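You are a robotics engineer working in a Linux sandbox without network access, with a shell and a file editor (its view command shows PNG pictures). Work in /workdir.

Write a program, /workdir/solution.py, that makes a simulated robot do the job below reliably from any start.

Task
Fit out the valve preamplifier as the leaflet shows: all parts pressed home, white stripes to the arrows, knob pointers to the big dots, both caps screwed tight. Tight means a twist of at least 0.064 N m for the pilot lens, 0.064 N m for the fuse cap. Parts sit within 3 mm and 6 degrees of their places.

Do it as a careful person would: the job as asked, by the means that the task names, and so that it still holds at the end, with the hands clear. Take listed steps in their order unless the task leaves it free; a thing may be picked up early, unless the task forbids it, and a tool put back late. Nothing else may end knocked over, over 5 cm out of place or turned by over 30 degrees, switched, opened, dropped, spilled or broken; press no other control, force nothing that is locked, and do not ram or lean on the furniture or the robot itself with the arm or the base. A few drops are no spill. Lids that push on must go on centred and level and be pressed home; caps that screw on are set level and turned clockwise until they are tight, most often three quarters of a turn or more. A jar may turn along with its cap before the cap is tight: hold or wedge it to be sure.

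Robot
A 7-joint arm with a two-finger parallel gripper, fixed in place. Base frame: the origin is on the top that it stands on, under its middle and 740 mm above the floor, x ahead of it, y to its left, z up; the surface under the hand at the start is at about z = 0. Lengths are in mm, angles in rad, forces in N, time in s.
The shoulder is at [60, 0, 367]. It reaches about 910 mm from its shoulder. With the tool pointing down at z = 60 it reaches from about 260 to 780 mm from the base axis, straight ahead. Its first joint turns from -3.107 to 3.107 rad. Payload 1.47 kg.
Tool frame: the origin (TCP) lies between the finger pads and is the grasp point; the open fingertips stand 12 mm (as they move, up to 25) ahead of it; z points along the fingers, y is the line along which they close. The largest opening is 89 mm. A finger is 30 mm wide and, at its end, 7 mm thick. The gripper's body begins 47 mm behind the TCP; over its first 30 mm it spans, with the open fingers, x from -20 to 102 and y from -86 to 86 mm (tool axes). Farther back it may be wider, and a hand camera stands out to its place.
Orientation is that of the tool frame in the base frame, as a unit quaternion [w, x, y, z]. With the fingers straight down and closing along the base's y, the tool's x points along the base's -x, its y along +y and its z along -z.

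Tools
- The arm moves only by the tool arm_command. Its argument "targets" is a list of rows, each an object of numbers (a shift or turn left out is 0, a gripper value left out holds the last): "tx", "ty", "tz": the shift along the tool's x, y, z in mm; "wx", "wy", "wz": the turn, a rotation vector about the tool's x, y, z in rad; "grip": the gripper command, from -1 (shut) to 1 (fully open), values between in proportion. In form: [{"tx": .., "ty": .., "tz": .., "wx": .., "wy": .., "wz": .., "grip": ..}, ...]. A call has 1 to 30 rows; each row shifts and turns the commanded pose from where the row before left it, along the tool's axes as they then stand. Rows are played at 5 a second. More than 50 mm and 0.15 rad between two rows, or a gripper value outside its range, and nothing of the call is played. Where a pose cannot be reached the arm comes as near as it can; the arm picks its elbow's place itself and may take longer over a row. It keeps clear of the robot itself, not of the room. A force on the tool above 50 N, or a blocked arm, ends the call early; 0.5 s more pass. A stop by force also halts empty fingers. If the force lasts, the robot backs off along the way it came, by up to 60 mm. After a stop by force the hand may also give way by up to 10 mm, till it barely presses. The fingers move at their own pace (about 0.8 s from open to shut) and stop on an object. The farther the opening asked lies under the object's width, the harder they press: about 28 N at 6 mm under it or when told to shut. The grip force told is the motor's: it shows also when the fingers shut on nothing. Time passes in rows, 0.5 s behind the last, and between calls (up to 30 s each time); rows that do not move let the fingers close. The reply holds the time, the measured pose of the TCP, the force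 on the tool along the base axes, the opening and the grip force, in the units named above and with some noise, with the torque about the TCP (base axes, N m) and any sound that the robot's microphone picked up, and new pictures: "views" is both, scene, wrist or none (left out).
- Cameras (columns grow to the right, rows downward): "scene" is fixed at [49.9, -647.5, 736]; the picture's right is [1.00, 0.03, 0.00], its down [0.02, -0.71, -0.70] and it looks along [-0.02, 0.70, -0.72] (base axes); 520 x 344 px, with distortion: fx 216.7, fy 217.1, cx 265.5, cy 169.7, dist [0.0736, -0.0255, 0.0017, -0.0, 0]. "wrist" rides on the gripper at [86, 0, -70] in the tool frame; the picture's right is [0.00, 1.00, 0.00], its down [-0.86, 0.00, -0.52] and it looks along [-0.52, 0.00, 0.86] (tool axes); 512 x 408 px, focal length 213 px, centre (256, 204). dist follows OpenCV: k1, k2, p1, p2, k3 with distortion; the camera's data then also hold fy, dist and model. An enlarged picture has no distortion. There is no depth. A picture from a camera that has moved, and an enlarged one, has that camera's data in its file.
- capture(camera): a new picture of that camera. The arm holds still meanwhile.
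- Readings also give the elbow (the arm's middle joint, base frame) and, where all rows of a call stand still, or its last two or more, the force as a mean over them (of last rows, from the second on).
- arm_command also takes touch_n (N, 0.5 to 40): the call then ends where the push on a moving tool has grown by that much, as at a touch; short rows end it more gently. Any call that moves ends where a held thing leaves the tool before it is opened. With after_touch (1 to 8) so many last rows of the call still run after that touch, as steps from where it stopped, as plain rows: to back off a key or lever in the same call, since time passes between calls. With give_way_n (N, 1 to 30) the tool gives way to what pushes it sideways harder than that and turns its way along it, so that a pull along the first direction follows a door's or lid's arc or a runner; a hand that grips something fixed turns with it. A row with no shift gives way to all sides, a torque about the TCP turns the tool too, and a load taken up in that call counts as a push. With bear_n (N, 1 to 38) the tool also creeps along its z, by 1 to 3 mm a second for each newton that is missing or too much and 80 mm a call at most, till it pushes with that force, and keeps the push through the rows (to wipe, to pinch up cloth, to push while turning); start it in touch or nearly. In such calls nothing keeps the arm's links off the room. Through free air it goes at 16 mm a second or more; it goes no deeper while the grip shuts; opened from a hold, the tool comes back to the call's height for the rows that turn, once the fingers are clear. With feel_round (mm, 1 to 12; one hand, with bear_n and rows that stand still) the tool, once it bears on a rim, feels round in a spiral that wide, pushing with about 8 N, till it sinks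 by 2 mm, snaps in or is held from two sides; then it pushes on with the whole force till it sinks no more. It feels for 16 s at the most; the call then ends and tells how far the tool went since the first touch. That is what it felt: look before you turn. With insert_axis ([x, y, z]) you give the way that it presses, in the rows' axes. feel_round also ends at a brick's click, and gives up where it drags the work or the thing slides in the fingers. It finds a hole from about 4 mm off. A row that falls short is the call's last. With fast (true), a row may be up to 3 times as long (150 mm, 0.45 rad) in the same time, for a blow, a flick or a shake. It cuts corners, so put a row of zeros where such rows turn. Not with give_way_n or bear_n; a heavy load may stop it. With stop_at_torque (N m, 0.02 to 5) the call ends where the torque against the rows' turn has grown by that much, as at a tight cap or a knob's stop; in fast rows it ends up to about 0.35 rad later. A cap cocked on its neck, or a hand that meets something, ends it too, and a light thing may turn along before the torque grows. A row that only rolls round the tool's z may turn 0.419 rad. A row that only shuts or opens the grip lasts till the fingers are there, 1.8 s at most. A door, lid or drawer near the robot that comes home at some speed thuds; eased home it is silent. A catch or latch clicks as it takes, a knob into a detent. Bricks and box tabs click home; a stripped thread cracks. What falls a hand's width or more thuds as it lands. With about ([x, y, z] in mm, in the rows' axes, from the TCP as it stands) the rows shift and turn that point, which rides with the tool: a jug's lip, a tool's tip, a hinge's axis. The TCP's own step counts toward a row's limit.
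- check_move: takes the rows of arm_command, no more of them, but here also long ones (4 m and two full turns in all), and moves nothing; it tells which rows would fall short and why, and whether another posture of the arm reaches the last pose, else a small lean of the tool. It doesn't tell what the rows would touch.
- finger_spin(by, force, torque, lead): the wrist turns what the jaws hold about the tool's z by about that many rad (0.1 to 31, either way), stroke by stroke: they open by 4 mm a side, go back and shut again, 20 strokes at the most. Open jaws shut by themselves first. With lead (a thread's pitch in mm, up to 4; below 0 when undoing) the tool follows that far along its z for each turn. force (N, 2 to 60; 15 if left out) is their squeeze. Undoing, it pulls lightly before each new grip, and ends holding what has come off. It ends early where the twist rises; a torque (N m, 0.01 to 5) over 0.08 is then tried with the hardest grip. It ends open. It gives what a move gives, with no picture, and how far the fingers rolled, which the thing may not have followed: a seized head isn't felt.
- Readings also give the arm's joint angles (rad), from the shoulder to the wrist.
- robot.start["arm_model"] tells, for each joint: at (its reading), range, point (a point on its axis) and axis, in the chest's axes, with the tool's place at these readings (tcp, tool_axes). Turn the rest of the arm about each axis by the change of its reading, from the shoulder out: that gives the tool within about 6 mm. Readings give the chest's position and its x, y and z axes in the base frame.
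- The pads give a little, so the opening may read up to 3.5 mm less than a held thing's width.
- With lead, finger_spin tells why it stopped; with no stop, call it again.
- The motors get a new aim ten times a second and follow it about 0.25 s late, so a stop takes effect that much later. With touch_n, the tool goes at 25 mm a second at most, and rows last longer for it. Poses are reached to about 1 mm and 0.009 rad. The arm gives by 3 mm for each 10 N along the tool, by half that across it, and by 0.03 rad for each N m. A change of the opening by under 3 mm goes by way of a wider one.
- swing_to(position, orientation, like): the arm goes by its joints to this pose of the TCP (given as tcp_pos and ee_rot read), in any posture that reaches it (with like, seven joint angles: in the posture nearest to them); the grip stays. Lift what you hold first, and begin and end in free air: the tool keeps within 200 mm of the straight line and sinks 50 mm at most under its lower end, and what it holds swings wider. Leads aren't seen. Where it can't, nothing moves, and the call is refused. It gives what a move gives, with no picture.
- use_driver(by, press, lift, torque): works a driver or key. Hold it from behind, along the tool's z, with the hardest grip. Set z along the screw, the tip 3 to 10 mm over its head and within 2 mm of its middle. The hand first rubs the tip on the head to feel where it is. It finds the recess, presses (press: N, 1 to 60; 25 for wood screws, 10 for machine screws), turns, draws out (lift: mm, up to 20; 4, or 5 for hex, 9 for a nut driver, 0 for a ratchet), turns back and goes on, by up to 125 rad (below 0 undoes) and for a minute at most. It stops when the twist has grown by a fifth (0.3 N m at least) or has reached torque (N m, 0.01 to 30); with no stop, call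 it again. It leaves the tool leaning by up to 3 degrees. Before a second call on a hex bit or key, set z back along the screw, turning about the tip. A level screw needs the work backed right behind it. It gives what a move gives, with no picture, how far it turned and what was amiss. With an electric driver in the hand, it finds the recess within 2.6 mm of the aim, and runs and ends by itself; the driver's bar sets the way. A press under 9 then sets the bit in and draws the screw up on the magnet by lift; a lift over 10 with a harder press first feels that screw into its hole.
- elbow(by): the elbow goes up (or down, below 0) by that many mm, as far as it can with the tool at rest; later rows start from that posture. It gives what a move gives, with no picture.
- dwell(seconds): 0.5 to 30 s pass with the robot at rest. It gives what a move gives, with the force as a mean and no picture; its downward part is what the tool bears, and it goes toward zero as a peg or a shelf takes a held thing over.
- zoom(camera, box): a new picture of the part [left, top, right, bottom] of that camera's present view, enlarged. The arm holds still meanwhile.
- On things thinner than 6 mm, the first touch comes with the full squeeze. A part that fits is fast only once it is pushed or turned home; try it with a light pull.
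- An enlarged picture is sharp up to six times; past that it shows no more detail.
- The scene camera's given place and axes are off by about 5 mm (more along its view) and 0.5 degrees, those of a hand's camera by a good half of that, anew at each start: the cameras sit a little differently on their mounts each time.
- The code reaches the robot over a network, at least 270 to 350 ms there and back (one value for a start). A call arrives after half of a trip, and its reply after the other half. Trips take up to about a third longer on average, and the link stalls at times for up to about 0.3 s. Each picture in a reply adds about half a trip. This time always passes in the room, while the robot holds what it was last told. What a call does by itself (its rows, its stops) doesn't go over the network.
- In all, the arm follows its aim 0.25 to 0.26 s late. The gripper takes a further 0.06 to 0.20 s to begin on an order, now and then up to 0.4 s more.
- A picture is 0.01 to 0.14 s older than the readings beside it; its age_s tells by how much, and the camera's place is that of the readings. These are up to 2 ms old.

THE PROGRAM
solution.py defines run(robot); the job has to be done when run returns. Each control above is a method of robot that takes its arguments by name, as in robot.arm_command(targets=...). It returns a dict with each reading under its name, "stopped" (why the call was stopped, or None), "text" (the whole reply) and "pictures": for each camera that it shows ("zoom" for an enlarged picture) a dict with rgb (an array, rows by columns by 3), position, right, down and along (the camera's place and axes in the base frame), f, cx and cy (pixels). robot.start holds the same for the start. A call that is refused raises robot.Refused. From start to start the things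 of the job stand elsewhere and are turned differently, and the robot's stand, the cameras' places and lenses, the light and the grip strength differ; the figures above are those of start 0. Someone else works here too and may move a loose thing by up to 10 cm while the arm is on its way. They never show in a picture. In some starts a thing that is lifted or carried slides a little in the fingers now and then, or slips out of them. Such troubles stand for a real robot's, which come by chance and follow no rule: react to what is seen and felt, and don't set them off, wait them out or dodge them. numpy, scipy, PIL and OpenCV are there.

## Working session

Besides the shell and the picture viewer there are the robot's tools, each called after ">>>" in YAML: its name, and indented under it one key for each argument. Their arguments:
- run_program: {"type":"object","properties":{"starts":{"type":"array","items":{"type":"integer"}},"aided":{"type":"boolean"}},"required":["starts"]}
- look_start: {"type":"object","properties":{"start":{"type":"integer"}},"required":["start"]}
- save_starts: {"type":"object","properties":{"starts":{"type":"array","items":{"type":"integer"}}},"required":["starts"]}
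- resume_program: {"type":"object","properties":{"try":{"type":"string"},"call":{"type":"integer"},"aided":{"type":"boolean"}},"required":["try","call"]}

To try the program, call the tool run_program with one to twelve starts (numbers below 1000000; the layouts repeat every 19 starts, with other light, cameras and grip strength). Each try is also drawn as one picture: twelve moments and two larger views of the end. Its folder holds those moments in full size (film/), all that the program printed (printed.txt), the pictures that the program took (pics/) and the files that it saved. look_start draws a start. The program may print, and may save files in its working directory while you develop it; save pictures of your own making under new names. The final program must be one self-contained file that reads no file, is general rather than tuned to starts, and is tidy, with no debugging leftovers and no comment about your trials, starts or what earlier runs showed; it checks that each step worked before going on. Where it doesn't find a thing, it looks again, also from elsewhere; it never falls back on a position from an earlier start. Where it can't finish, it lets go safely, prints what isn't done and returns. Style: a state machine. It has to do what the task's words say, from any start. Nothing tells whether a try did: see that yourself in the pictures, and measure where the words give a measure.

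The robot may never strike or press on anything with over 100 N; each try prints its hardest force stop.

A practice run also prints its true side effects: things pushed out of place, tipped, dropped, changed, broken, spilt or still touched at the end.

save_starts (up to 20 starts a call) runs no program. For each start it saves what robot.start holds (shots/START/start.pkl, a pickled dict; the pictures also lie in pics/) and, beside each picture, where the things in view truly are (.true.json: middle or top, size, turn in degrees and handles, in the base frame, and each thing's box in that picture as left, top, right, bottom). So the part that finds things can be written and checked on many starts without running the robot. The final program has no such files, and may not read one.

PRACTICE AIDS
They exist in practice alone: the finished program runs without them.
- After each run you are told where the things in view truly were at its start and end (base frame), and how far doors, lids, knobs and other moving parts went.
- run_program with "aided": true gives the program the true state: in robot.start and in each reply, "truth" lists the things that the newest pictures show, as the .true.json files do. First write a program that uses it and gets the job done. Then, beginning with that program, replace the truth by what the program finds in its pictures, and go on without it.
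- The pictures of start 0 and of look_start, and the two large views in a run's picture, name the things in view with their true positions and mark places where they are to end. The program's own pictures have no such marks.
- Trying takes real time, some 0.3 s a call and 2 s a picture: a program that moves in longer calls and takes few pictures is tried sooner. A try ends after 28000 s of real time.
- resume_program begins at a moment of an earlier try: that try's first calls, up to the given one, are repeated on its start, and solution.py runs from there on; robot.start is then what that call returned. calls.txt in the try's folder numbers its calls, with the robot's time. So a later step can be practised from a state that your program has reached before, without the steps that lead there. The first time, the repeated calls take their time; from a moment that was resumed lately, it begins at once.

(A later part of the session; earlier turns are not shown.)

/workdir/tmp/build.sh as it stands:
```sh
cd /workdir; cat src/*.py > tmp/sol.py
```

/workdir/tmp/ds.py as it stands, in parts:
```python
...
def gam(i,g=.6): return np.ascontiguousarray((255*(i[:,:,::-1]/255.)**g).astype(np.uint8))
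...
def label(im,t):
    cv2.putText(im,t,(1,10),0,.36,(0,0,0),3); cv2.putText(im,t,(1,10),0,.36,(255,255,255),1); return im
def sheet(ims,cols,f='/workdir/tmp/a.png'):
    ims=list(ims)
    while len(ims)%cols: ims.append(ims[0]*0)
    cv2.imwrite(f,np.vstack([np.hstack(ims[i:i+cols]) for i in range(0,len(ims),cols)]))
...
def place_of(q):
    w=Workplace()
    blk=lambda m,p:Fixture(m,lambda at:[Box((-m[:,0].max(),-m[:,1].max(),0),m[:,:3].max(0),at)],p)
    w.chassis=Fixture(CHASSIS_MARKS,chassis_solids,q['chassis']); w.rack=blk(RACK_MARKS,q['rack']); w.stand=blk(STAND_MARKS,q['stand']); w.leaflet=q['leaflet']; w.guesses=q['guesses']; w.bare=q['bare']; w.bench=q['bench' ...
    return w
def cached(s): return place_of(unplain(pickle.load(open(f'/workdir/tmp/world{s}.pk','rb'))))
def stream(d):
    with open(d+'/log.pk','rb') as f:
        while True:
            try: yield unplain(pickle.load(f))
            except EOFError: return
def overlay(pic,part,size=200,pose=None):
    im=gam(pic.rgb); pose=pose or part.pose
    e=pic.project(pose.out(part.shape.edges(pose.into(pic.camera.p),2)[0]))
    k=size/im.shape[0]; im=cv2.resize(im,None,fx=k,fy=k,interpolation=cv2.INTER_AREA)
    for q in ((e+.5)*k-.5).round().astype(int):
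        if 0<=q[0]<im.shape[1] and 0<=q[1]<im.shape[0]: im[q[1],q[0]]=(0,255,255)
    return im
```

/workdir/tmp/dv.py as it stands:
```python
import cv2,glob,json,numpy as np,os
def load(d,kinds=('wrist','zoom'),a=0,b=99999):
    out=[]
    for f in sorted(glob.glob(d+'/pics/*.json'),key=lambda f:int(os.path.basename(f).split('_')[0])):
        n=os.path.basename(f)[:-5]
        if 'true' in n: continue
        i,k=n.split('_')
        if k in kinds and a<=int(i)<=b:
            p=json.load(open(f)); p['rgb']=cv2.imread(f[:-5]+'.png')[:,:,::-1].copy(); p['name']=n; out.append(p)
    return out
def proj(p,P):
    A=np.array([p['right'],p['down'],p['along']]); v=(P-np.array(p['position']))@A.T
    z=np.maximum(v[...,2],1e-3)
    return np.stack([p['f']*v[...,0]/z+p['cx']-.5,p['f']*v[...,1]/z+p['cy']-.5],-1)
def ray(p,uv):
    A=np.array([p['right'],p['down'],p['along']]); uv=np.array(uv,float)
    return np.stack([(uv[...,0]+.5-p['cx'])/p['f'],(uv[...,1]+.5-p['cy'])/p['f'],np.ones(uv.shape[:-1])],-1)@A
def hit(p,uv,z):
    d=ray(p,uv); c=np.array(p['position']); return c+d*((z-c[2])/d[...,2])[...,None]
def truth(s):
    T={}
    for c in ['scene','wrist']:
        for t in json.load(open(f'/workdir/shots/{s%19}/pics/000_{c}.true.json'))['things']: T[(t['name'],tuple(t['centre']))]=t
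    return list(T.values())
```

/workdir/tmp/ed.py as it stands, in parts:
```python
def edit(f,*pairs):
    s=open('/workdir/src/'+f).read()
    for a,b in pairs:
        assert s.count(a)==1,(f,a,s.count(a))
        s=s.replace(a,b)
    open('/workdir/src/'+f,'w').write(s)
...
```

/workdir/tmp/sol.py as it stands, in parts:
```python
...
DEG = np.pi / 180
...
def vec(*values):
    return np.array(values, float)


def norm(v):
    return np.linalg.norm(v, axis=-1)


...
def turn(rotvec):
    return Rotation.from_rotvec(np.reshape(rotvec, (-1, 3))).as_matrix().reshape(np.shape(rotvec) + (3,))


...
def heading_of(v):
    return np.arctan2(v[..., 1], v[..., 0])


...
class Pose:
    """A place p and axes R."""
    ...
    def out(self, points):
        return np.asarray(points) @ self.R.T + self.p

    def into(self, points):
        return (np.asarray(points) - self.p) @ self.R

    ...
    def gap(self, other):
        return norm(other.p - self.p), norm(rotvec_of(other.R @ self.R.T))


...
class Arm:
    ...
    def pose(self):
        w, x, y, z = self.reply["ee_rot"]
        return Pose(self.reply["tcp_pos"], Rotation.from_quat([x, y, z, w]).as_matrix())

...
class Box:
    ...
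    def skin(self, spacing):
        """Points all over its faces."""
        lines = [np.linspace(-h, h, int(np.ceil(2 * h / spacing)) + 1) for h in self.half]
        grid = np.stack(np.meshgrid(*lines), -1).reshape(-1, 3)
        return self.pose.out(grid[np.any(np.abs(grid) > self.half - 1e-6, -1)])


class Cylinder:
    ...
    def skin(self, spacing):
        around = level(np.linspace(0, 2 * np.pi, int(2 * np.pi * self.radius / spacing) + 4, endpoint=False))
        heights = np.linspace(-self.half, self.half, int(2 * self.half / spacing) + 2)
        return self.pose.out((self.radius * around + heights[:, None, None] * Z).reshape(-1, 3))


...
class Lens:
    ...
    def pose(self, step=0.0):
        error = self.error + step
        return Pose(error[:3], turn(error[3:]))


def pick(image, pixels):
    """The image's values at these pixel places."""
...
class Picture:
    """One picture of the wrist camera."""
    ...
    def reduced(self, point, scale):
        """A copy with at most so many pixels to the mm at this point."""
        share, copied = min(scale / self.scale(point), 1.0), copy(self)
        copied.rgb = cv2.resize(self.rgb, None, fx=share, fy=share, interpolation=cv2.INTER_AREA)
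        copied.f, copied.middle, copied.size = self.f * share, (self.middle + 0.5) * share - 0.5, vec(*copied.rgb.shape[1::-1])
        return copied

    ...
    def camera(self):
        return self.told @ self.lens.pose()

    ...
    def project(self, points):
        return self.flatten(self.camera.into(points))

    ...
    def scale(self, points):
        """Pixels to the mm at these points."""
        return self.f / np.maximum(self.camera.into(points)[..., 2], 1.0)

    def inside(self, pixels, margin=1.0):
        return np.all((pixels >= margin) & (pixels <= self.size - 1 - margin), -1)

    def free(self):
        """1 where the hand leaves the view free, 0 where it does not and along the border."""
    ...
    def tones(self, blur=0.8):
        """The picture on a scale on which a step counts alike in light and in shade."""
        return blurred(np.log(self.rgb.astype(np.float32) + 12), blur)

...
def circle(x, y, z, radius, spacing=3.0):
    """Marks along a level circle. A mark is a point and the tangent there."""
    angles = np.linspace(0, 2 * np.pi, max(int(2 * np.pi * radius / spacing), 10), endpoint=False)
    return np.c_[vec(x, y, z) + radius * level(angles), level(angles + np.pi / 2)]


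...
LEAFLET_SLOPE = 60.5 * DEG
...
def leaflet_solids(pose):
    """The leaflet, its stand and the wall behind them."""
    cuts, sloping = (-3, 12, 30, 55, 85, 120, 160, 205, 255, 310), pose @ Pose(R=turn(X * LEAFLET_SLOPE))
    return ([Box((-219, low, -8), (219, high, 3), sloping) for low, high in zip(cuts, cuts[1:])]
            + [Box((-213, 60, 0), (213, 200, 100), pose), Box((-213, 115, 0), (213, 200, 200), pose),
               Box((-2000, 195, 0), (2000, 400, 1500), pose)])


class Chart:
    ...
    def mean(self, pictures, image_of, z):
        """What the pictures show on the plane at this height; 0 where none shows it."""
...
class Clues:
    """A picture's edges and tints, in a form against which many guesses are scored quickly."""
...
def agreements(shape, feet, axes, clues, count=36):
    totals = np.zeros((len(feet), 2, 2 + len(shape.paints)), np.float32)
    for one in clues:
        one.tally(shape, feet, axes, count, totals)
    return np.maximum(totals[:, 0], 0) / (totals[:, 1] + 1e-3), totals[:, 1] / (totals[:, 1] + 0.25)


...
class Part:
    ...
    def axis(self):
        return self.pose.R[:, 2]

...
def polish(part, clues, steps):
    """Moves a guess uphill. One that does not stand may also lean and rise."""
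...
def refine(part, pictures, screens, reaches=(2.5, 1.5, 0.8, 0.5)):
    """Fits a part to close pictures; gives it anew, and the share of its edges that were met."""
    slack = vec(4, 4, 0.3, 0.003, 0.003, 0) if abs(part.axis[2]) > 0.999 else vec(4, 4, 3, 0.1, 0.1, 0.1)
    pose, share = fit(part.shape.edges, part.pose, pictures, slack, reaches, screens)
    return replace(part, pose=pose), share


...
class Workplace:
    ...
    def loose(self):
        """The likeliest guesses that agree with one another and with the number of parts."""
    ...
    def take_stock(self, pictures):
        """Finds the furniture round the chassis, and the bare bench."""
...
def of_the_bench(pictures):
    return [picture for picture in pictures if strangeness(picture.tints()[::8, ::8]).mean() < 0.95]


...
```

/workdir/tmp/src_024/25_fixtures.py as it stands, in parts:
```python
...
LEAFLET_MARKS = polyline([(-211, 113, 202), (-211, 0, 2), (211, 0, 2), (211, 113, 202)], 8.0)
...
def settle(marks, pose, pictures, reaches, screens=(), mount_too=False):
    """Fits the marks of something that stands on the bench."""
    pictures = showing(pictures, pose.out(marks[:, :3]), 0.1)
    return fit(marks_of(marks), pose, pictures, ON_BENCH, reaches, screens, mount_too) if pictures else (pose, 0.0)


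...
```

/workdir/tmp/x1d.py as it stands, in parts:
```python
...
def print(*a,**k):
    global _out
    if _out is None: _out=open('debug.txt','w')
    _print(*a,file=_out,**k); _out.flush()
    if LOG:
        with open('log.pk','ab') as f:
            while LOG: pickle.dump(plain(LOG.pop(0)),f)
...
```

```bash
cd /workdir; grep -n -A60 "== output transformer" runs/024_start68/debug.txt | cut -c1-230 | head -50; echo; grep -n -A40 "== right power valve" runs/024_start82/debug.txt | cut -c1-230 | grep -v straighten| head -50
```

```text
126:== output transformer t 1009
127- identify output transformer [484. 534.  67.] 0.12: []
128:== output transformer t 1018
129- straighten [-0.311, 0.744, 1.03, 2.255, 0.073, 0.101, -0.04] -> [0.784, -0.335, 0.031, 2.169, 0.014, 1.307, 0.379]
130- identify output transformer [225. 843.  14.] 0.08: []
131:== output transformer t 1034
132- identify output transformer [198. 635.  42.] 0.04: [('black knob', '0.14', '0.05'), ('red knob', '0.13', '0.05')]
133:== output transformer t 1042
134- identify output transformer [204. 575.  42.] 0.04: [('black knob', '0.15', '0.11'), ('red knob', '0.13', '0.11'), ('fuse cap', '0.12', '0.18')]
135:== output transformer t 1049
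136- identify output transformer [268. 637.  42.] 0.03: [('black knob', '0.12', '0.04')]
137:== output transformer t 1057
138-search: there is no free way for the hand
139- recover [362. 582. 141.] [0.8 0.1 0.3] 89.0 None [0.927, 0.939, 0.094, 1.192, 0.286, 1.122, 0.066] None
140- straighten [0.909, 0.869, 0.096, 1.201, 0.281, 1.185, 0.07] -> [1.007, -0.335, 0.061, 2.169, 0.019, 1.307, 0.279]
141:== output transformer t 1065
142- straighten [-0.883, -0.565, -0.969, 2.328, -0.576, 1.049, 2.028] -> [-1.464, -0.335, -0.03, 2.171, -0.009, 1.306, 1.148]
143- seek output transformer [260. 298.  -0.] 700 [([498.0, 529.0, 63.0], 0.17), ([503.0, 541.0, 67.0], 0.14), ([496.0, 522.0, 68.0], 0.13), ([492.0, 515.0, 68.0], 0.11)]
144:== output transformer t 1137
145- straighten [-0.147, -1.274, -0.962, 2.36, -0.922, 1.749, -0.691] -> [-1.436, -0.339, -0.054, 2.171, -0.017, 1.307, -1.143]
146- identify output transformer [498. 529.  63.] 0.17: [('fuse', '0.16', '0.14'), ('fuse cap', '0.14', '0.34'), ('black knob', '0.12', '0.26')]
147- study fuse cap [486.9 536.5  64.8] [ 0.69 -0.73 -0.  ] mark 1.00 views 2 
148:== output transformer t 1188
149- identify output transformer [225. 839.  20.] 0.08: [('fuse', '0.19', '0.36')]
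150:== output transformer t 1200
151-search: there is no free way for the hand
152- recover [147. 752. 120.] [0.5 0.1 0.9] 89.0 None [1.67, 1.059, -0.197, 1.22, -0.757, 0.559, 0.358] None
153- straighten [1.707, 0.976, -0.183, 1.267, -0.752, 0.613, 0.354] -> [1.429, -0.339, 0.051, 2.173, 0.014, 1.304, -0.374]
154:== output transformer t 1209
155-Not done: output transformer, gain knob, bass knob, treble knob, level knob, bulb, fuse, pilot lens, fuse cap

62:== right power valve t 582
63- identify power valve [366. 725.  19.] 0.21: [('fuse cap', '0.13', '0.33'), ('power valve', '0.13', '0.32'), ('black knob', '0.12', '0.35'), ('power valve', '0.12', '0.36')]
64- study black knob [359.5 712.5  10.1] [-0. -0.  1.] mark 0.00 views 5 TRUE[  69.5 -421.5   -0.1] tilt 0/0 yaw 6.0
65- seek power valve [366. 725.  20.] 130 [([304.0, 638.0, 40.0], 0.09), ([362.0, 723.0, 20.0], 0.09), ([339.0, 606.0, 38.0], 0.08), ([332.0, 814.0, 15.0], 0.08)]
66:== right power valve t 621
67- identify power valve [304. 638.  40.] 0.09: [('shield', '0.24', '0.36'), ('fuse', '0.17', '0.38'), ('fuse', '0.16', '0.18'), ('fuse', '0.16', '0.16')]
68- study shield [325.2 640.9  33.2] [ 0.99  0.01 -0.15] mark 1.00 views 2 TRUE[  96.8 -492.9    9.8] tilt 0/99
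69:== right power valve t 632
70- identify power valve [427. 146.  53.] 0.21: [('shield', '0.48', '0.69'), ('power valve', '0.13', '0.24'), ('rectifier', '0.12', '0.18'), ('power valve', '0.12', '0.21')]
71- study shield [421.4 147.7  43.6] [-0. -0.  1.] mark 1.00 views 2 TRUE[ 0.6  0.3 -0.6] tilt 0/0
72- seek power valve [427. 146.  20.] 130 [([422.0, 150.0, 53.0], 0.2), ([425.0, 148.0, 53.0], 0.12), ([500.0, 209.0, 69.0], 0.11), ([531.0, 223.0, 159.0], 0.1)]
73:== right power valve t 656
74- identify power valve [390.  79.  53.] 0.15: [('shield', '0.55', '0.64')]
75- study shield [388.5  76.6  43.5] [ 0. -0.  1.] mark 1.00 views 2 TRUE[ 0.5  0.4 -0.5] tilt 0/0
76- seek power valve [390.  79.  20.] 130 [([422.0, 148.0, 53.0], 0.2), ([424.0, 145.0, 53.0], 0.12), ([423.0, 185.0, 15.0], 0.07), ([353.0, 190.0, 108.0], 0.07)]
77-== rectifier t 677
78- identify rectifier [275. 436.  46.] 0.49: [('rectifier', '0.42', '0.52'), ('rectifier', '0.41', '0.52'), ('pre valve', '0.24', '0.43'), ('power valve', '0.20', '0.40')]
79- study rectifier [274.5 435.4  46.7] [ 0. -0.  1.] mark 0.73 views 4 TRUE[ 0.5 -0.4  0.3] tilt 0/0 yaw 1.0
80- plan 0.0 seat slant 0 gap 7.0 w 28
81- still there: share 0.61 moved [-0.4  0.5  0. ] mark 0.0 0.00
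82- take miss [-0.4  1.1 -0.3] width 30.7 force [-0.6 -0.4  0.6] 21.3
83- fixture 0.90 [ 0.4 -0.2 -0. ] in hand: 0.70/0.70 [0. 0. 0.] share 0.57 moved [-0. -0. -0.] 0.1 mark 0.0 0.00 TRUE[ 0.2  0.4 -0.4] tilt 1/0 yaw 0.6
84- trim [-0.   0.6] [0.1 0.8] [ 0.2 -0.7] [0.1 0.5] [ 0.5 -0.2] put [0.5 0.1 0.3] [ 1.9  1.3 -2.9] True
85- seated: share 0.67 [-0.   0.2  1.5] mark 0.0 0.00 TRUE[0.3 0.1 0.5] tilt 0/0 yaw 0.5
86- seated: share 0.59 [0.3 0.  0.1] mark 0.3 0.75 TRUE[0.3 0.1 0.5] tilt 0/0 yaw 0.5
87:== right power valve t 762
88- identify power valve [500. 209.  69.] 0.11: [('fuse', '0.19', '0.38'), ('shield', '0.16', '0.21'), ('black knob', '0.14', '0.36'), ('shield', '0.12', '0.17')]
89- study black knob [515.2 199.8 118.9] [-1.    0.02  0.06] mark 0.00 views 5 TRUE[ -99.2   20.2 -108.9] tilt 0/87
90:== right power valve t 796
91- identify power valve [531. 223. 159.] 0.10: [('fuse', '0.21', '0.47'), ('fuse', '0.13', '0.40'), ('fuse', '0.13', '0.31')]
92:== right power valve t 804
93- identify power valve [530. 195. 159.] 0.09: [('fuse', '0.23', '0.29'), ('fuse', '0.21', '0.41'), ('fuse', '0.20', '0.41'), ('black knob', '0.17', '0.26')]
94:== right power valve t 813
95- identify power valve [534. 163. 159.] 0.09: [('shield', '0.19', '0.21'), ('fuse', '0.18', '0.43'), ('fuse', '0.16', '0.41'), ('fuse', '0.16', '0.27')]
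96:== right power valve t 823
97- identify power valve [332. 814.  15.] 0.08: [('fuse', '0.16', '0.46'), ('shield', '0.15', '0.27')]
98:== right power valve t 835
99- identify power valve [353. 190. 108.] 0.07: [('fuse', '0.19', '0.34'), ('black knob', '0.18', '0.40'), ('fuse', '0.17', '0.22'), ('fuse', '0.16', '0.19')]
100- study black knob [358.8 191.6  10.1] [-0. -0. -1.] mark 0.00 views 5 TRUE[57.2 28.4 -0.1] tilt 0/180
101:== right power valve t 866
102- identify power valve [202. 516.  60.] 0.03: [('black knob', '0.14', '0.05'), ('fuse cap', '0.13', '0.11'), ('red knob', '0.11', '0.05')]
103:== right power valve t 876
105- seek power valve [206. 295.  -0.] 700 [([127.0, 435.0, 53.0], 0.34), ([421.0, 148.0, 53.0], 0.27), ([129.0, 437.0, 53.0], 0.2), ([365.0, 726.0, 15.0], 0.2)]
106:== right power valve t 951
108- identify power valve [365. 726.  15.] 0.20: [('fuse cap', '0.14', '0.43'), ('fuse', '0.13', '0.40'), ('fuse', '0.13', '0.39'), ('black knob', '0.13', '0.39')]
109- study fuse cap [360.3 714.2  13. ] [-0.81  0.55  0.19] mark 1.00 views 2 
110:== right power valve t 1004
112- identify power valve [314. 348. 129.] 0.19: [('fuse', '0.22', '0.51'), ('shield', '0.16', '0.25')]
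113:== right power valve t 1022
114- identify power valve [525. 469. 159.] 0.11: [('fuse', '0.17', '0.40'), ('fuse', '0.12', '0.24'), ('fuse', '0.12', '0.22')]
```

```bash
cd /workdir; export OMP_NUM_THREADS=1 OPENBLAS_NUM_THREADS=1; cat > tmp/t59.py <<'E'
from ds import *
ims=[]
for d,pt in (('runs/024_start68',vec(509,552,35)),('runs/024_start82',vec(370,734,19))):
    P=load(d,('zoom',)); L=next(e for e in stream(d) if e[0]=='world')[2]
    V=[]
    for p in P:
        q=Picture(p,L,88.8)
        if q.camera.into(pt)[2]>50 and q.inside(q.project(pt),25): V.append((q.scale(pt),p['name'],q))
    print(d,[(round(s,1),n) for s,n,_ in V])
    V.sort(key=lambda v:-v[0])
    far=[v for v in V if v[0]<1.3]
    for s,n,q in V[:3]+far[:2]:
        u=q.project(pt); h=s*110; z=260/2/h
        im=gam(cv2.warpAffine(q.rgb,np.array([[z,0,130-z*u[0]],[0,z,130-z*u[1]]]),(260,260),flags=cv2.INTER_CUBIC)); cv2.circle(im,(130,130),2,(0,255,255),-1); ims.append(label(im,n))
sheet(ims,5)
E
python3 tmp/t59.py
```

```text
runs/024_start68 [(1.0, '032_zoom'), (1.0, '052_zoom'), (0.5, '089_zoom'), (0.7, '092_zoom'), (0.6, '095_zoom'), (0.7, '122_zoom'), (1.0, '124_zoom'), (0.9, '133_zoom'), (0.9, '158_zoom'), (0.7, '269_zoom'), (2.2, '363_zoom'), (2.2, '369_zoom'), (2.0, '372_zoom'), (0.6, '513_zoom'), (2.3, '601_zoom'), (2.4, '604_zoom'), (1.0, '665_zoom'), (1.0, '682_zoom'), (2.3, '704_zoom'), (2.7, '707_zoom')]
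runs/024_start82 [(0.7, '032_zoom'), (1.0, '036_zoom'), (2.0, '256_zoom'), (2.3, '270_zoom'), (0.5, '307_zoom'), (2.2, '325_zoom'), (2.1, '328_zoom'), (2.3, '331_zoom'), (2.5, '335_zoom'), (2.4, '338_zoom'), (1.1, '341_zoom'), (1.1, '344_zoom'), (1.1, '347_zoom'), (0.9, '431_zoom'), (1.7, '468_zoom'), (2.5, '471_zoom'), (0.8, '525_zoom'), (2.1, '563_zoom'), (2.1, '566_zoom'), (1.0, '577_zoom'), (0.8, '615_zoom')]
```

View /workdir/tmp/a.png

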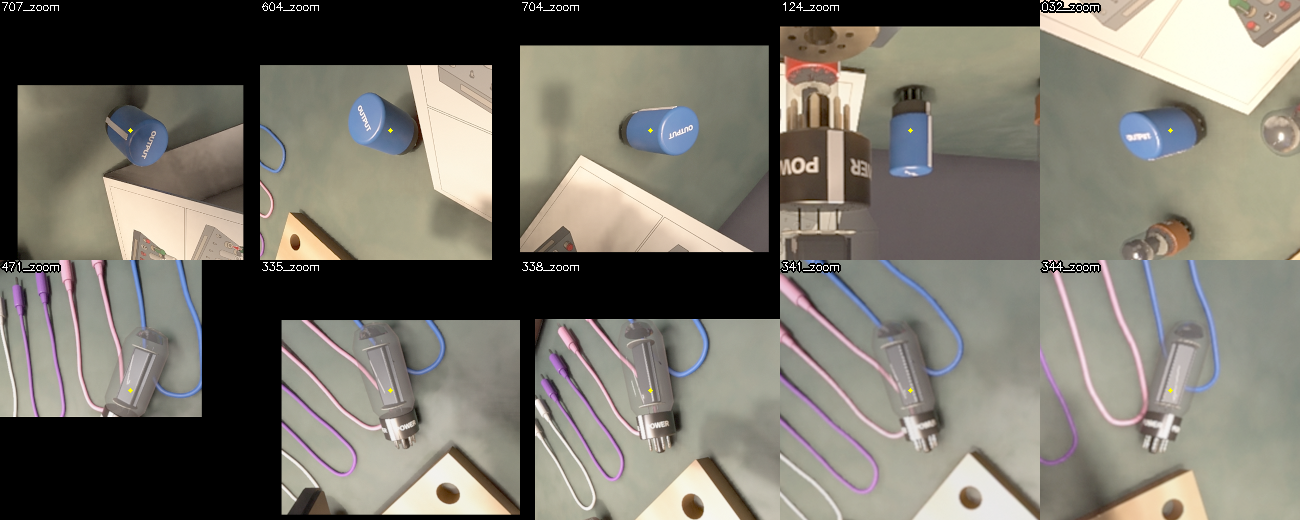

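```bash
cd /workdir; sed -n 60,211p src/25_fixtures.py
```

```text
               Box((-2000, 195, 0), (2000, 400, 1500), pose)])


class Chart:
    """A square of the bench seen from above, in cells."""

    def __init__(self, middle, half, cell):
        self.cell = cell
        self.corner = vec(middle[0] - half, middle[1] - half, 0)
        line = np.arange(0, 2 * half, cell)
        self.points = self.corner + np.stack(np.meshgrid(line, line, [0]), -1)[:, :, 0]

    def warp(self, picture, image, z):
        """The image as it falls on the plane at this height."""
        camera = picture.camera
        mapping = picture.matrix @ np.column_stack([X * self.cell, Y * self.cell, self.corner + Z * z - camera.p])
        return cv2.warpPerspective(image, mapping, self.points.shape[:2], flags=cv2.INTER_LINEAR | cv2.WARP_INVERSE_MAP)

    def at(self, layer, points):
        return pick(layer.astype(np.float32, copy=False), (points - self.corner)[..., :2] / self.cell)

    def mean(self, pictures, image_of, z):
        """What the pictures show on the plane at this height; 0 where none shows it."""
        total = count = np.float32(0.01)
        for picture in pictures:
            seen = self.warp(picture, picture.free(), z)
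            if seen.any():
                total, count = total + seen * self.warp(picture, image_of(picture), z), count + seen
        return (total - 0.01) / count + np.zeros(self.points.shape[:2], np.float32)

    def edges(self, pictures, z):
        """The edges on the plane at this height, as most of the pictures show them."""
        total, count = np.zeros(self.points.shape[:2], complex), np.full(self.points.shape[:2], 0.7)
        for picture in pictures:
            seen = self.warp(picture, picture.free(), z) > 0.99
            if not seen.any():
                continue
            points, camera = self.points[seen] + Z * z, picture.camera
            spread = max(0.9 * self.cell * np.median(picture.scale(points)), 1.0)
            found = self.warp(picture, picture.edges(spread), z)[seen] @ np.array([1, 1j])
            normal, local = np.exp(0.5j * np.angle(found)), camera.into(points)
            across = np.c_[normal.real, normal.imag, -(normal.real * local[:, 0] + normal.imag * local[:, 1]) / local[:, 2]]
            total[seen] += np.abs(found) * np.exp(2j * heading_of(across @ camera.R.T))
            count[seen] += 1
        return total / count

    def edge_terms(self, pictures, marks):
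        return [(marks[marks[:, 2] == z], self.edges(pictures, z)) for z in np.unique(marks[:, 2])]

    def best_match(self, terms, headings, allowed=1.0):
        """Where marks agree best with their layers, of edges or of plain values: the pose, and a score of up to 1."""
        marks = np.concatenate([some for some, _ in terms])
        half = int(norm(marks[:, :2]).max() / self.cell) + 1
        best = (None, -1.0)
        for heading in headings:
            score = 0
            for some, layer in terms:
                column, row = np.round(upright(0 * Z, heading).out(some[:, :3])[:, :2] / self.cell).astype(int).T + half
                angles = 2 * (heading_of(some[:, 3:]) + heading)
                channels = [(layer.real, -np.cos(angles)), (layer.imag, -np.sin(angles))] if np.iscomplexobj(layer) else [(layer, 1)]
                for values, weights in channels:
                    stencil = np.zeros((2 * half + 1, 2 * half + 1), np.float32)
                    np.add.at(stencil, (row, column), weights / len(marks))
                    score = score + cv2.filter2D(values.astype(np.float32), -1, stencil, borderType=cv2.BORDER_CONSTANT)
            score = score * allowed
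            place = np.unravel_index(np.argmax(score), score.shape)
            best = max(best, (upright(self.points[place], heading), score[place]), key=lambda found: found[1])
        return best


ON_BENCH = vec(15, 15, 0, 0, 0, 0.2)


def showing(pictures, points, share=0.25):
    return [picture for picture in pictures if picture.inside(picture.project(points)).mean() > share]


def settle(marks, pose, pictures, reaches, screens=(), mount_too=False):
    """Fits the marks of something that stands on the bench."""
    pictures = showing(pictures, pose.out(marks[:, :3]), 0.1)
    return fit(marks_of(marks), pose, pictures, ON_BENCH, reaches, screens, mount_too) if pictures else (pose, 0.0)


@dataclass(eq=False)
class Fixture:
    """The chassis or one of the two wooden blocks: the valve rack and the fuse stand."""
    marks: np.ndarray
    build: callable
    pose: Pose

    @property
    def solids(self):
        return self.build(self.pose)

    def refit(self, pictures, reaches=(3, 1.5, 0.8), screens=()):
        """Tells whether the pictures show it at about its place, and then sets that place right."""
        pose, share = settle(self.marks, self.pose, pictures, reaches, self.solids + list(screens))
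        if share > 0.6:
            self.pose = pose
        return share > 0.6

    def spotted(self, pictures, chart, turns):
        """A copy, turned by one of these angles, where the pictures show what is most like it; good to a few mm."""
        half_x, half_y, half_z = self.solids[0].half
        terms = chart.edge_terms(pictures, np.concatenate([self.marks, rectangle(half_x, half_y, 2 * half_z)]))
        return replace(self, pose=chart.best_match(terms, heading_of(self.pose.R[:, 0]) + turns)[0])


def calibrate(chassis, pictures):
    """Fits the chassis and the camera's mount together, from several starts if need be; tells whether that went well."""
    lens, fits = pictures[0].lens, []
    for error in [lens.error] + [np.r_[6 * level(side), 0, 0, 0] for side in SIDES[::6]]:
        lens.error, pose = error, chassis.pose
        for reaches in ((16, 14, 12), (9, 7, 5), (3, 2, 1, 0.6, 0.6)):
            pose, share = settle(CHASSIS_MARKS, pose, pictures, reaches, chassis_solids(pose), mount_too=True)
        fits.append((share, pose, lens.error))
        if share > 0.85:
            break
    share, chassis.pose, lens.error = max(fits, key=lambda found: found[0])
    print("calibrated", ["%.2f" % found[0] for found in fits], chassis.pose.p.round(1), (lens.error * vec(1, 1, 1, 1e3, 1e3, 1e3)).round(1))  # DEBUG
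    return share > 0.5


def measure_bench_tint(pictures, chassis):
    """Sets the bench's tint to the commonest one round the chassis."""
    points = chassis.out(np.concatenate([rectangle(165 + out, 100 + out, 0) for out in (40, 80, 120, 160)])[:, :3])
    tints = np.concatenate([pick(picture.tints(), picture.project(points))[picture.inside(picture.project(points))]
                            for picture in showing(pictures, points, 0.1)])[:, :2]
    tint = np.median(tints, 0)
    for width in (0.2, 0.1, 0.1):
        tint = np.average(tints, 0, np.exp(-0.5 * (norm(tints - tint) / width) ** 2))
    pictures[0].lens.bench_tint = pictures[0].lens.bench_tint + tint


def find_leaflet(pictures, chart, bare, elsewhere):
    """The leaflet, by its foot: paper behind, the bare bench in front and at both ends."""
    paper = chart.mean(pictures, lambda picture: np.clip((picture.rgb.min(-1) - np.float32(80)) / 60, 0, 1), 0)
    terms = [(polyline([(-205, 12, 0), (205, 12, 0), (150, 70, 0), (-150, 70, 0)]), paper * (1 - bare) * elsewhere),
             (polyline([(-235, 15, 0), (-222, -10, 0), (222, -10, 0), (235, 15, 0)]), bare)]
    pose, score = chart.best_match(terms, np.arange(0, 360, 3) * DEG)
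    fits = [settle(LEAFLET_MARKS, pose @ Pose(X * slide), pictures, (12, 6, 2)) for slide in range(-54, 55, 18)]
    return max(fits, key=lambda found: found[1])[0] if score > 0.45 else None


def find_block(marks, pictures, chart, allowed, screens):
    top, (half_x, half_y) = marks[0, 2], marks[:, :2].max(0)
    wood = chart.mean(pictures, lambda picture: likeness(picture.tints(), "wood"), top)
    terms = chart.edge_terms(pictures, marks) + [(rectangle(half_x - 7, half_y - 7, top), wood),
                                                 (rectangle(half_x + 9, half_y + 9, top, 10.0), 1 - wood)]
    pose, score = chart.best_match(terms, np.arange(0, 180, 4) * DEG, allowed)
    return Fixture(marks, lambda at: [Box((-half_x, -half_y, 0), (half_x, half_y, top), at)],
                   settle(marks, pose, pictures, (6, 4, 2, 1.5), screens)[0]) if score > 0.42 else None
```

```bash
cd /workdir; export OMP_NUM_THREADS=1 OPENBLAS_NUM_THREADS=1; cat > tmp/t60.py <<'E'
from ds import *
d='runs/024_start68'
e=next(e for e in stream(d) if e[0]=='world'); w=place_of(e[1]); L=e[2]
P=[Picture(p,L,88.8) for p in load(d,('zoom',),0,60)]
print(w.leaflet.p, heading_of(w.leaflet.R[:,0])/DEG)
ims=[]
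for q in P:
    if q.inside(q.project(w.leaflet.out(Z*50)),10):
        im=gam(q.rgb)
        for s in leaflet_solids(w.leaflet):
            for u in q.project(s.skin(999)).round().astype(int): cv2.circle(im,tuple(map(int,u)),2,(0,255,255),-1)
        ims.append(cv2.resize(im,(400,360)))
sheet(ims[:6],3)
E
python3 tmp/t60.py
```

```text
[483.15 343.79   0.  ] -90.15932572724928
```

View /workdir/tmp/a.png

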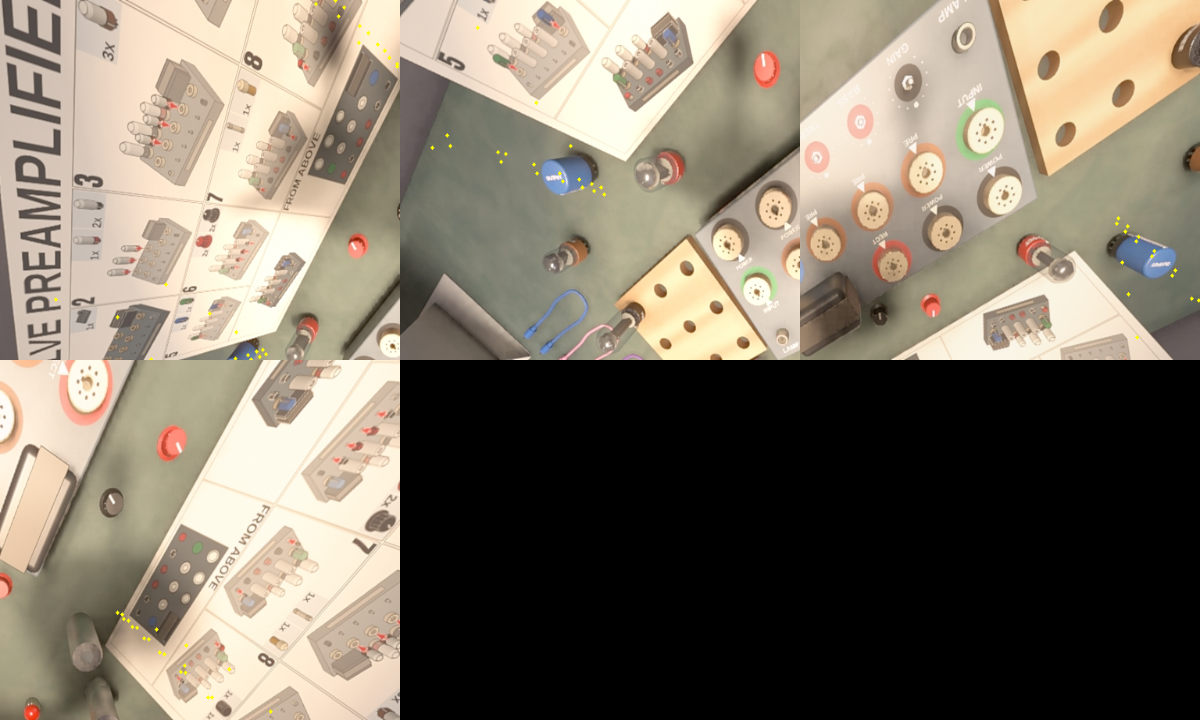

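```bash
cd /workdir; sed -n 1,60p src/25_fixtures.py; export OMP_NUM_THREADS=1 OPENBLAS_NUM_THREADS=1; cat > tmp/t61.py <<'E'
from ds import *
for d in sorted(glob.glob('runs/02[145]_start*'),key=lambda d:int(d.split('start')[1])%19):
    s=int(d.split('start')[1])
    try: e=next(e for e in stream(d) if e[0]=='world')
    except Exception as x: print(d,x); continue
    ref=cached(19+s%19); w=e[1]
    f=lambda a,b:'%s %.1f'%(a.into(b.p)[:2].round(),a.gap(b)[1]/DEG) if a and b else 'NONE'
    print(d,s%19,f(ref.leaflet,w['leaflet']),'|',f(ref.rack.pose,w['rack']),'|',f(ref.stand.pose,w['stand']))
E
python3 tmp/t61.py
```

```text
# ------------------------------------------------------------------ fixtures

def circle(x, y, z, radius, spacing=3.0):
    """Marks along a level circle. A mark is a point and the tangent there."""
    angles = np.linspace(0, 2 * np.pi, max(int(2 * np.pi * radius / spacing), 10), endpoint=False)
    return np.c_[vec(x, y, z) + radius * level(angles), level(angles + np.pi / 2)]


def polyline(corners, spacing=5.0):
    corners = np.array(corners, float)
    sides = [(np.linspace(a, b, int(norm(b - a) / spacing) + 2)[1:-1], unit(b - a)) for a, b in zip(corners, corners[1:])]
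    return np.concatenate([np.c_[points, way + 0 * points] for points, way in sides])


def rectangle(half_x, half_y, z, spacing=5.0):
    return polyline([(sx * half_x, sy * half_y, z) for sx, sy in ((1, 1), (-1, 1), (-1, -1), (1, -1), (1, 1))], spacing)


def marks_of(marks):
    return lambda eye: (marks[:, :3], marks[:, 3:])


DECK, SOCKET_TOP = 55.0, 69.5
SOCKETS = [(-128, 69), (-60, 69), (8, 69), (-128, 5), (-64, 5), (0, 5), (64, 5), (128, 5)]
SHAFTS = [(-81, -67), (-27, -67), (27, -67), (81, -67)]
LAMP, FUSE_HOLDER = (-135, -67), (135, -67)
CHASSIS_MARKS = np.concatenate(
    [circle(x, y, z, radius) for x, y in SOCKETS for z, radius in ((SOCKET_TOP, 17.4), (SOCKET_TOP, 4.2), (DECK, 24.45))]
    + [circle(x, y, DECK, 13.4) for x, y in SHAFTS])

RACK_TOP = 20.0
RACK_HOLES = [(60.0 * i, 68.3 * j) for i in (-1, 0, 1) for j in (-1, 0, 1)]
RACK_MARKS = np.concatenate([circle(x, y, RACK_TOP, 11.2) for x, y in RACK_HOLES] + [rectangle(87, 98, RACK_TOP)])
STAND_TOP = 12.0
STAND_HOLES = [(26, 0, 0), (-26, 0, 0)]
STAND_MARKS = rectangle(50, 18, STAND_TOP, 3.0)

LEAFLET_SLOPE = 60.5 * DEG
LEAFLET_MARKS = polyline([(-211, 113, 202), (-211, 0, 2), (211, 0, 2), (211, 113, 202)], 8.0)
BASE_PLATE = Box((-137, -133, 0), (140, 218, 104))
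ROBOT_SOLIDS = [BASE_PLATE, Cylinder(75, 0, 480), Cylinder(52, 0, 900, Pose((-95, 160, 0)))]


def chassis_solids(pose):
    def post(place, radius, top):
        return Cylinder(radius, DECK, top, pose @ Pose((*place, 0)))

    return ([Box((-165, -100, 0), (165, 100, DECK), pose), Box((62, 36, DECK), (162, 98, 111), pose),
             post(LAMP, 9, 69), post(FUSE_HOLDER, 8, 75)]
            + [post(place, 17.4, SOCKET_TOP) for place in SOCKETS] + [post(place, 3, 70) for place in SHAFTS])


def leaflet_solids(pose):
    """The leaflet, its stand and the wall behind them."""
    cuts, sloping = (-3, 12, 30, 55, 85, 120, 160, 205, 255, 310), pose @ Pose(R=turn(X * LEAFLET_SLOPE))
    return ([Box((-219, low, -8), (219, high, 3), sloping) for low, high in zip(cuts, cuts[1:])]
            + [Box((-213, 60, 0), (213, 200, 100), pose), Box((-213, 115, 0), (213, 200, 200), pose),
               Box((-2000, 195, 0), (2000, 400, 1500), pose)])
runs/021_start57 0 [-0.  1.] 0.1 | [-0. -1.] 0.0 | [-0. -0.] 0.0
runs/021_start58 1 [-0.  0.] 0.1 | [0. 1.] 0.1 | [0. 0.] 0.2
runs/021_start59 2 [-9. -0.] 0.0 | [0. 2.] 0.0 | [-0.  0.] 0.1
runs/024_start78 2 [1. 1.] 0.0 | [-1.  0.] 0.0 | [-0. -1.] 0.0
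runs/021_start60 3 [-0. -0.] 0.2 | [ 1. -0.] 0.0 | [-1. -0.] 0.0
runs/021_start61 4 [-7.  0.] 0.1 | [-2. -1.] 0.0 | [-1. -1.] 0.2
runs/021_start62 5 [-0.  0.] 0.0 | [ 1. -0.] 0.1 | [ 0. -0.] 0.1
runs/024_start82 6 [ 8. -1.] 0.1 | [0. 1.] 0.3 | [1. 1.] 0.1
runs/025_start82 6 [ 8. -1.] 0.1 | [0. 0.] 0.2 | [1. 0.] 0.3
runs/021_start63 6 [ 8. -0.] 0.2 | [1. 1.] 0.3 | [1. 1.] 0.1
runs/021_start64 7 [ 1. -1.] 0.2 | [-0.  1.] 0.2 | [-0. -0.] 0.0
runs/021_start65 8 [-4. -3.] 0.5 | [-2.  1.] 0.6 | [-0.  6.] 0.6
runs/024_start66 9 [-1. -0.] 0.1 | [1. 1.] 0.1 | [ 0. -1.] 0.1
runs/025_start66 9 [-1. -0.] 0.1 | [1. 1.] 0.1 | [ 0. -1.] 0.1
runs/025_start85 9 [ 0. -1.] 0.0 | [-0.  0.] 0.0 | [ 0. -0.] 0.4
runs/021_start67 10 [ 1. -1.] 0.1 | [-1.  0.] 0.0 | [-0.  0.] 0.2
runs/025_start87 11 [10. -0.] 0.0 | [-0.  0.] 0.0 | [-1.  1.] 0.0
runs/025_start68 11 [-43.   0.] 0.1 | [ 0. -2.] 0.0 | [-0. -0.] 0.2
runs/024_start68 11 [-43.   0.] 0.1 | [ 0. -1.] 0.2 | [-0. -0.] 0.1
runs/025_start88 12 [0. 0.] 0.0 | [-0. -0.] 0.0 | [-1.  0.] 0.0
runs/025_start69 12 [-1.  0.] 0.0 | [0. 1.] 0.1 | [ 0. -0.] 0.0
runs/024_start69 12 [-1.  0.] 0.1 | [0. 1.] 0.0 | [ 0. -0.] 0.0
runs/024_start70 13 [-10.   0.] 0.1 | [-0. -1.] 0.1 | [ 0. -0.] 0.0
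runs/024_start71 14 [0. 0.] 0.0 | [-1.  1.] 0.4 | [-1. -0.] 0.1
runs/024_start72 15 [0. 0.] 0.0 | [0. 1.] 0.1 | [-0.  1.] 0.0
runs/024_start73 16 [1. 0.] 0.0 | [-1.  1.] 0.0 | [-1.  1.] 0.0
runs/025_start73 16 [1. 0.] 0.1 | [-1. -0.] 0.0 | [-1.  1.] 0.0
runs/024_start74 17 [8. 0.] 0.1 | [ 1. -0.] 0.3 | [ 0. -1.] 0.1
runs/025_start74 17 [-0. -0.] 0.1 | [1. 0.] 0.2 | [ 0. -0.] 0.1
runs/025_start93 17 [-0. -1.] 0.0 | [1. 1.] 0.2 | [-0.  1.] 0.1
```

```bash
cd /workdir; export OMP_NUM_THREADS=1 OPENBLAS_NUM_THREADS=1; cat > tmp/t62.py <<'E'
from ds import *
def profile(pictures,pose):
    xs=np.arange(-330,331,3.0); up=np.linspace(10,200,20)
    pts=(pose@Pose(R=turn(X*LEAFLET_SLOPE))).out(np.stack(np.meshgrid(xs,up,[0]),-1)[:,:,0])
    tot=cnt=0
    for q in pictures:
        u=q.project(pts); seen=pick(q.free(),u)>.99; seen=seen[:,1:]&seen[:,:-1]
        tot=tot+(np.diff(pick(q.tones().mean(-1),u),axis=1)*seen).sum(0); cnt=cnt+seen.sum(0)
    return xs[1:]-1.5,tot/(cnt+5)
for d in ['runs/024_start68','runs/025_start87','runs/024_start82','runs/024_start70','runs/021_start59','runs/021_start65','runs/024_start74','runs/024_start71','runs/021_start57','runs/021_start58','runs/021_start60','runs/021_start61']:
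    e=next(e for e in stream(d) if e[0]=='world'); w=e[1]; L=e[2]
    P=[Picture(p,L,88.8) for p in load(d,('zoom',),0,60)]
    x,p=profile(P,w['leaflet']); s=ndimage.gaussian_filter1d(p,1)
    a,b=np.argmax(s*(x<-120)),np.argmin(s*(x>120)); print(d,x[a],round(s[a],2),x[b],round(s[b],2),'width',x[b]-x[a],'mid',(x[a]+x[b])/2)
E
python3 tmp/t62.py
```

```text
runs/024_start68 -160.5 0.28 262.5 -0.36 width 423.0 mid 51.0
runs/025_start87 -211.5 0.28 211.5 -0.35 width 423.0 mid 0.0
runs/024_start82 -211.5 0.28 211.5 -0.29 width 423.0 mid 0.0
runs/024_start70 -202.5 0.26 220.5 -0.38 width 423.0 mid 9.0
runs/021_start59 -205.5 0.25 220.5 -0.39 width 426.0 mid 7.5
runs/021_start65 -202.5 0.25 220.5 -0.24 width 423.0 mid 9.0
runs/024_start74 -220.5 0.26 202.5 -0.45 width 423.0 mid -9.0
runs/024_start71 -205.5 0.25 220.5 -0.39 width 426.0 mid 7.5
runs/021_start57 -211.5 0.25 208.5 -0.35 width 420.0 mid -1.5
runs/021_start58 -205.5 0.27 220.5 -0.44 width 426.0 mid 7.5
runs/021_start60 -211.5 0.25 211.5 -0.36 width 423.0 mid 0.0
runs/021_start61 -202.5 0.27 220.5 -0.39 width 423.0 mid 9.0
```

```bash
cd /workdir/tmp; export OMP_NUM_THREADS=1 OPENBLAS_NUM_THREADS=1; python3 - <<'E'
from ed import *
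edit('25_fixtures.py',('''    fits = [settle(LEAFLET_MARKS, pose @ Pose(X * slide), pictures, (12, 6, 2)) for slide in range(-54, 55, 18)]
    return max(fits, key=lambda found: found[1])[0] if score > 0.45 else None
''','''    pose, slides, steps = settle(LEAFLET_MARKS, pose, pictures, (12, 6, 2))[0], np.arange(-120, 121, 3.0), 0
    ends = LEAFLET_MARKS[LEAFLET_MARKS[:, 5] != 0, :3]
    beside = np.array([ends + np.outer(np.sign(ends[:, 0]) * out, X) for out in (-4, 4)])
    for picture in pictures:
        pixels = picture.project(pose.out(beside + slides[:, None, None, None] * X))
        inside, outside = pick(picture.tones().mean(-1), pixels).transpose(1, 0, 2)
        steps = steps + np.sum((inside - outside) * (pick(picture.free(), pixels).min(1) > 0.99), 1)
    return settle(LEAFLET_MARKS, pose @ Pose(X * slides[np.argmax(steps)]), pictures, (3, 2))[0] if score > 0.45 else None
'''),('"""The leaflet, by its foot: paper behind, the bare bench in front and at both ends."""','"""The leaflet: roughly by its foot, with paper behind and the bare bench in front, then by its bright ends."""'))
E
cd ..; cat tmp/ed.py; sh tmp/build.sh; cat > tmp/t63.py <<'E'
from ds import *
for d in ['runs/024_start68','runs/025_start87','runs/024_start82','runs/024_start70','runs/021_start59','runs/021_start65']:
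    e=next(e for e in stream(d) if e[0]=='world'); w=place_of(e[1]); L=e[2]; old=w.leaflet
    P=of_the_bench([Picture(p,L,88.8) for p in load(d,('zoom',),0,60)])
    w.take_stock(P); print(d,old.into(w.leaflet.p).round(1),old.gap(w.leaflet)[1]/DEG)
d='runs/024_start82'
e=next(e for e in stream(d) if e[0]=='world'); w=place_of(e[1]); L=e[2]
ref=[p for p in cached(25).loose() if norm(p.middle-vec(370,734,19))<40]; print([(p.kind,p.middle,p.axis,p.merit) for p in ref])
ims=[]
for a,b in ((325,328),(563,566),(325,338)):
    P=[Picture(p,L,88.8) for p in load(d,('zoom',),a,b)]; print([p['name'] for p in load(d,('zoom',),a,b)])
    clues=[Clues(p.reduced(vec(370,734,19),1.3),[]) for p in P]
    g=polish(ref[0],clues,(3,3,1.5,.75)); print(g.middle,g.axis,g.merit,agreements(g.shape,g.pose.p[None],g.axis[None],clues,72))
    r,sh=refine(g,P,[]); print(r.middle,r.axis,sh)
    ims+=[cv2.resize(overlay(p,r,300),(376,300)) for p in P[:2]]
sheet(ims,4)
E
python3 tmp/t63.py
```

```text
def edit(f,*pairs):
    s=open('/workdir/src/'+f).read()
    for a,b in pairs:
        assert s.count(a)==1,(f,a,s.count(a))
        s=s.replace(a,b)
    open('/workdir/src/'+f,'w').write(s)
def between(f,a,b,new):
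    s=open('/workdir/src/'+f).read(); i=s.index(a); j=s.index(b,i) if b else len(s)
    open('/workdir/src/'+f,'w').write(s[:i]+new+s[j:])
runs/024_start68 [52.8 -0.   0. ] 0.03813440164201992
runs/025_start87 [ 0.1 -0.3 -0. ] 0.06072658502326979
runs/024_start82 [-0. -0.  0.] 0.00022446623601055936
runs/024_start70 [10.1  0.   0. ] 0.005481459779722469
runs/021_start59 [ 8.9 -0.8 -0. ] 0.0773580411851652
runs/021_start65 [ 7.6 -0.2  0. ] 0.050248263804057766
[('power valve', array([365.75, 724.  ,  20.65]), array([ 0.52,  0.85, -0.07]), 0.2066373)]
['325_zoom', '328_zoom']
[368.75 732.25  19.9 ] [0.55 0.84 0.03] 0.17735879 (array([[0.38, 0.61, 0.34, 0.43, 0.  ]], dtype=float32), array([[0.89, 0.89, 0.89, 0.89, 0.  ]], dtype=float32))
[368.98 732.47  19.88] [0.55 0.84 0.02] 0.4231404958677686
['563_zoom', '566_zoom']
[369.5  732.25  19.9 ] [0.59 0.8  0.  ] 0.17987514 (array([[0.39, 0.6 , 0.36, 0.42, 0.  ]], dtype=float32), array([[0.89, 0.89, 0.89, 0.89, 0.  ]], dtype=float32))
[369.26 732.4   19.6 ] [0.61 0.79 0.  ] 0.43537414965986393
['325_zoom', '328_zoom', '331_zoom', '335_zoom', '338_zoom']
[364.25 724.75  22.15] [ 0.56  0.82 -0.13] 0.09064144 (array([[0.18, 0.58, 0.43, 0.41, 0.28]], dtype=float32), array([[0.95, 0.95, 0.95, 0.95, 0.8 ]], dtype=float32))
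[363.97 724.83  21.79] [ 0.56  0.82 -0.12] 0.2711864406779661
```

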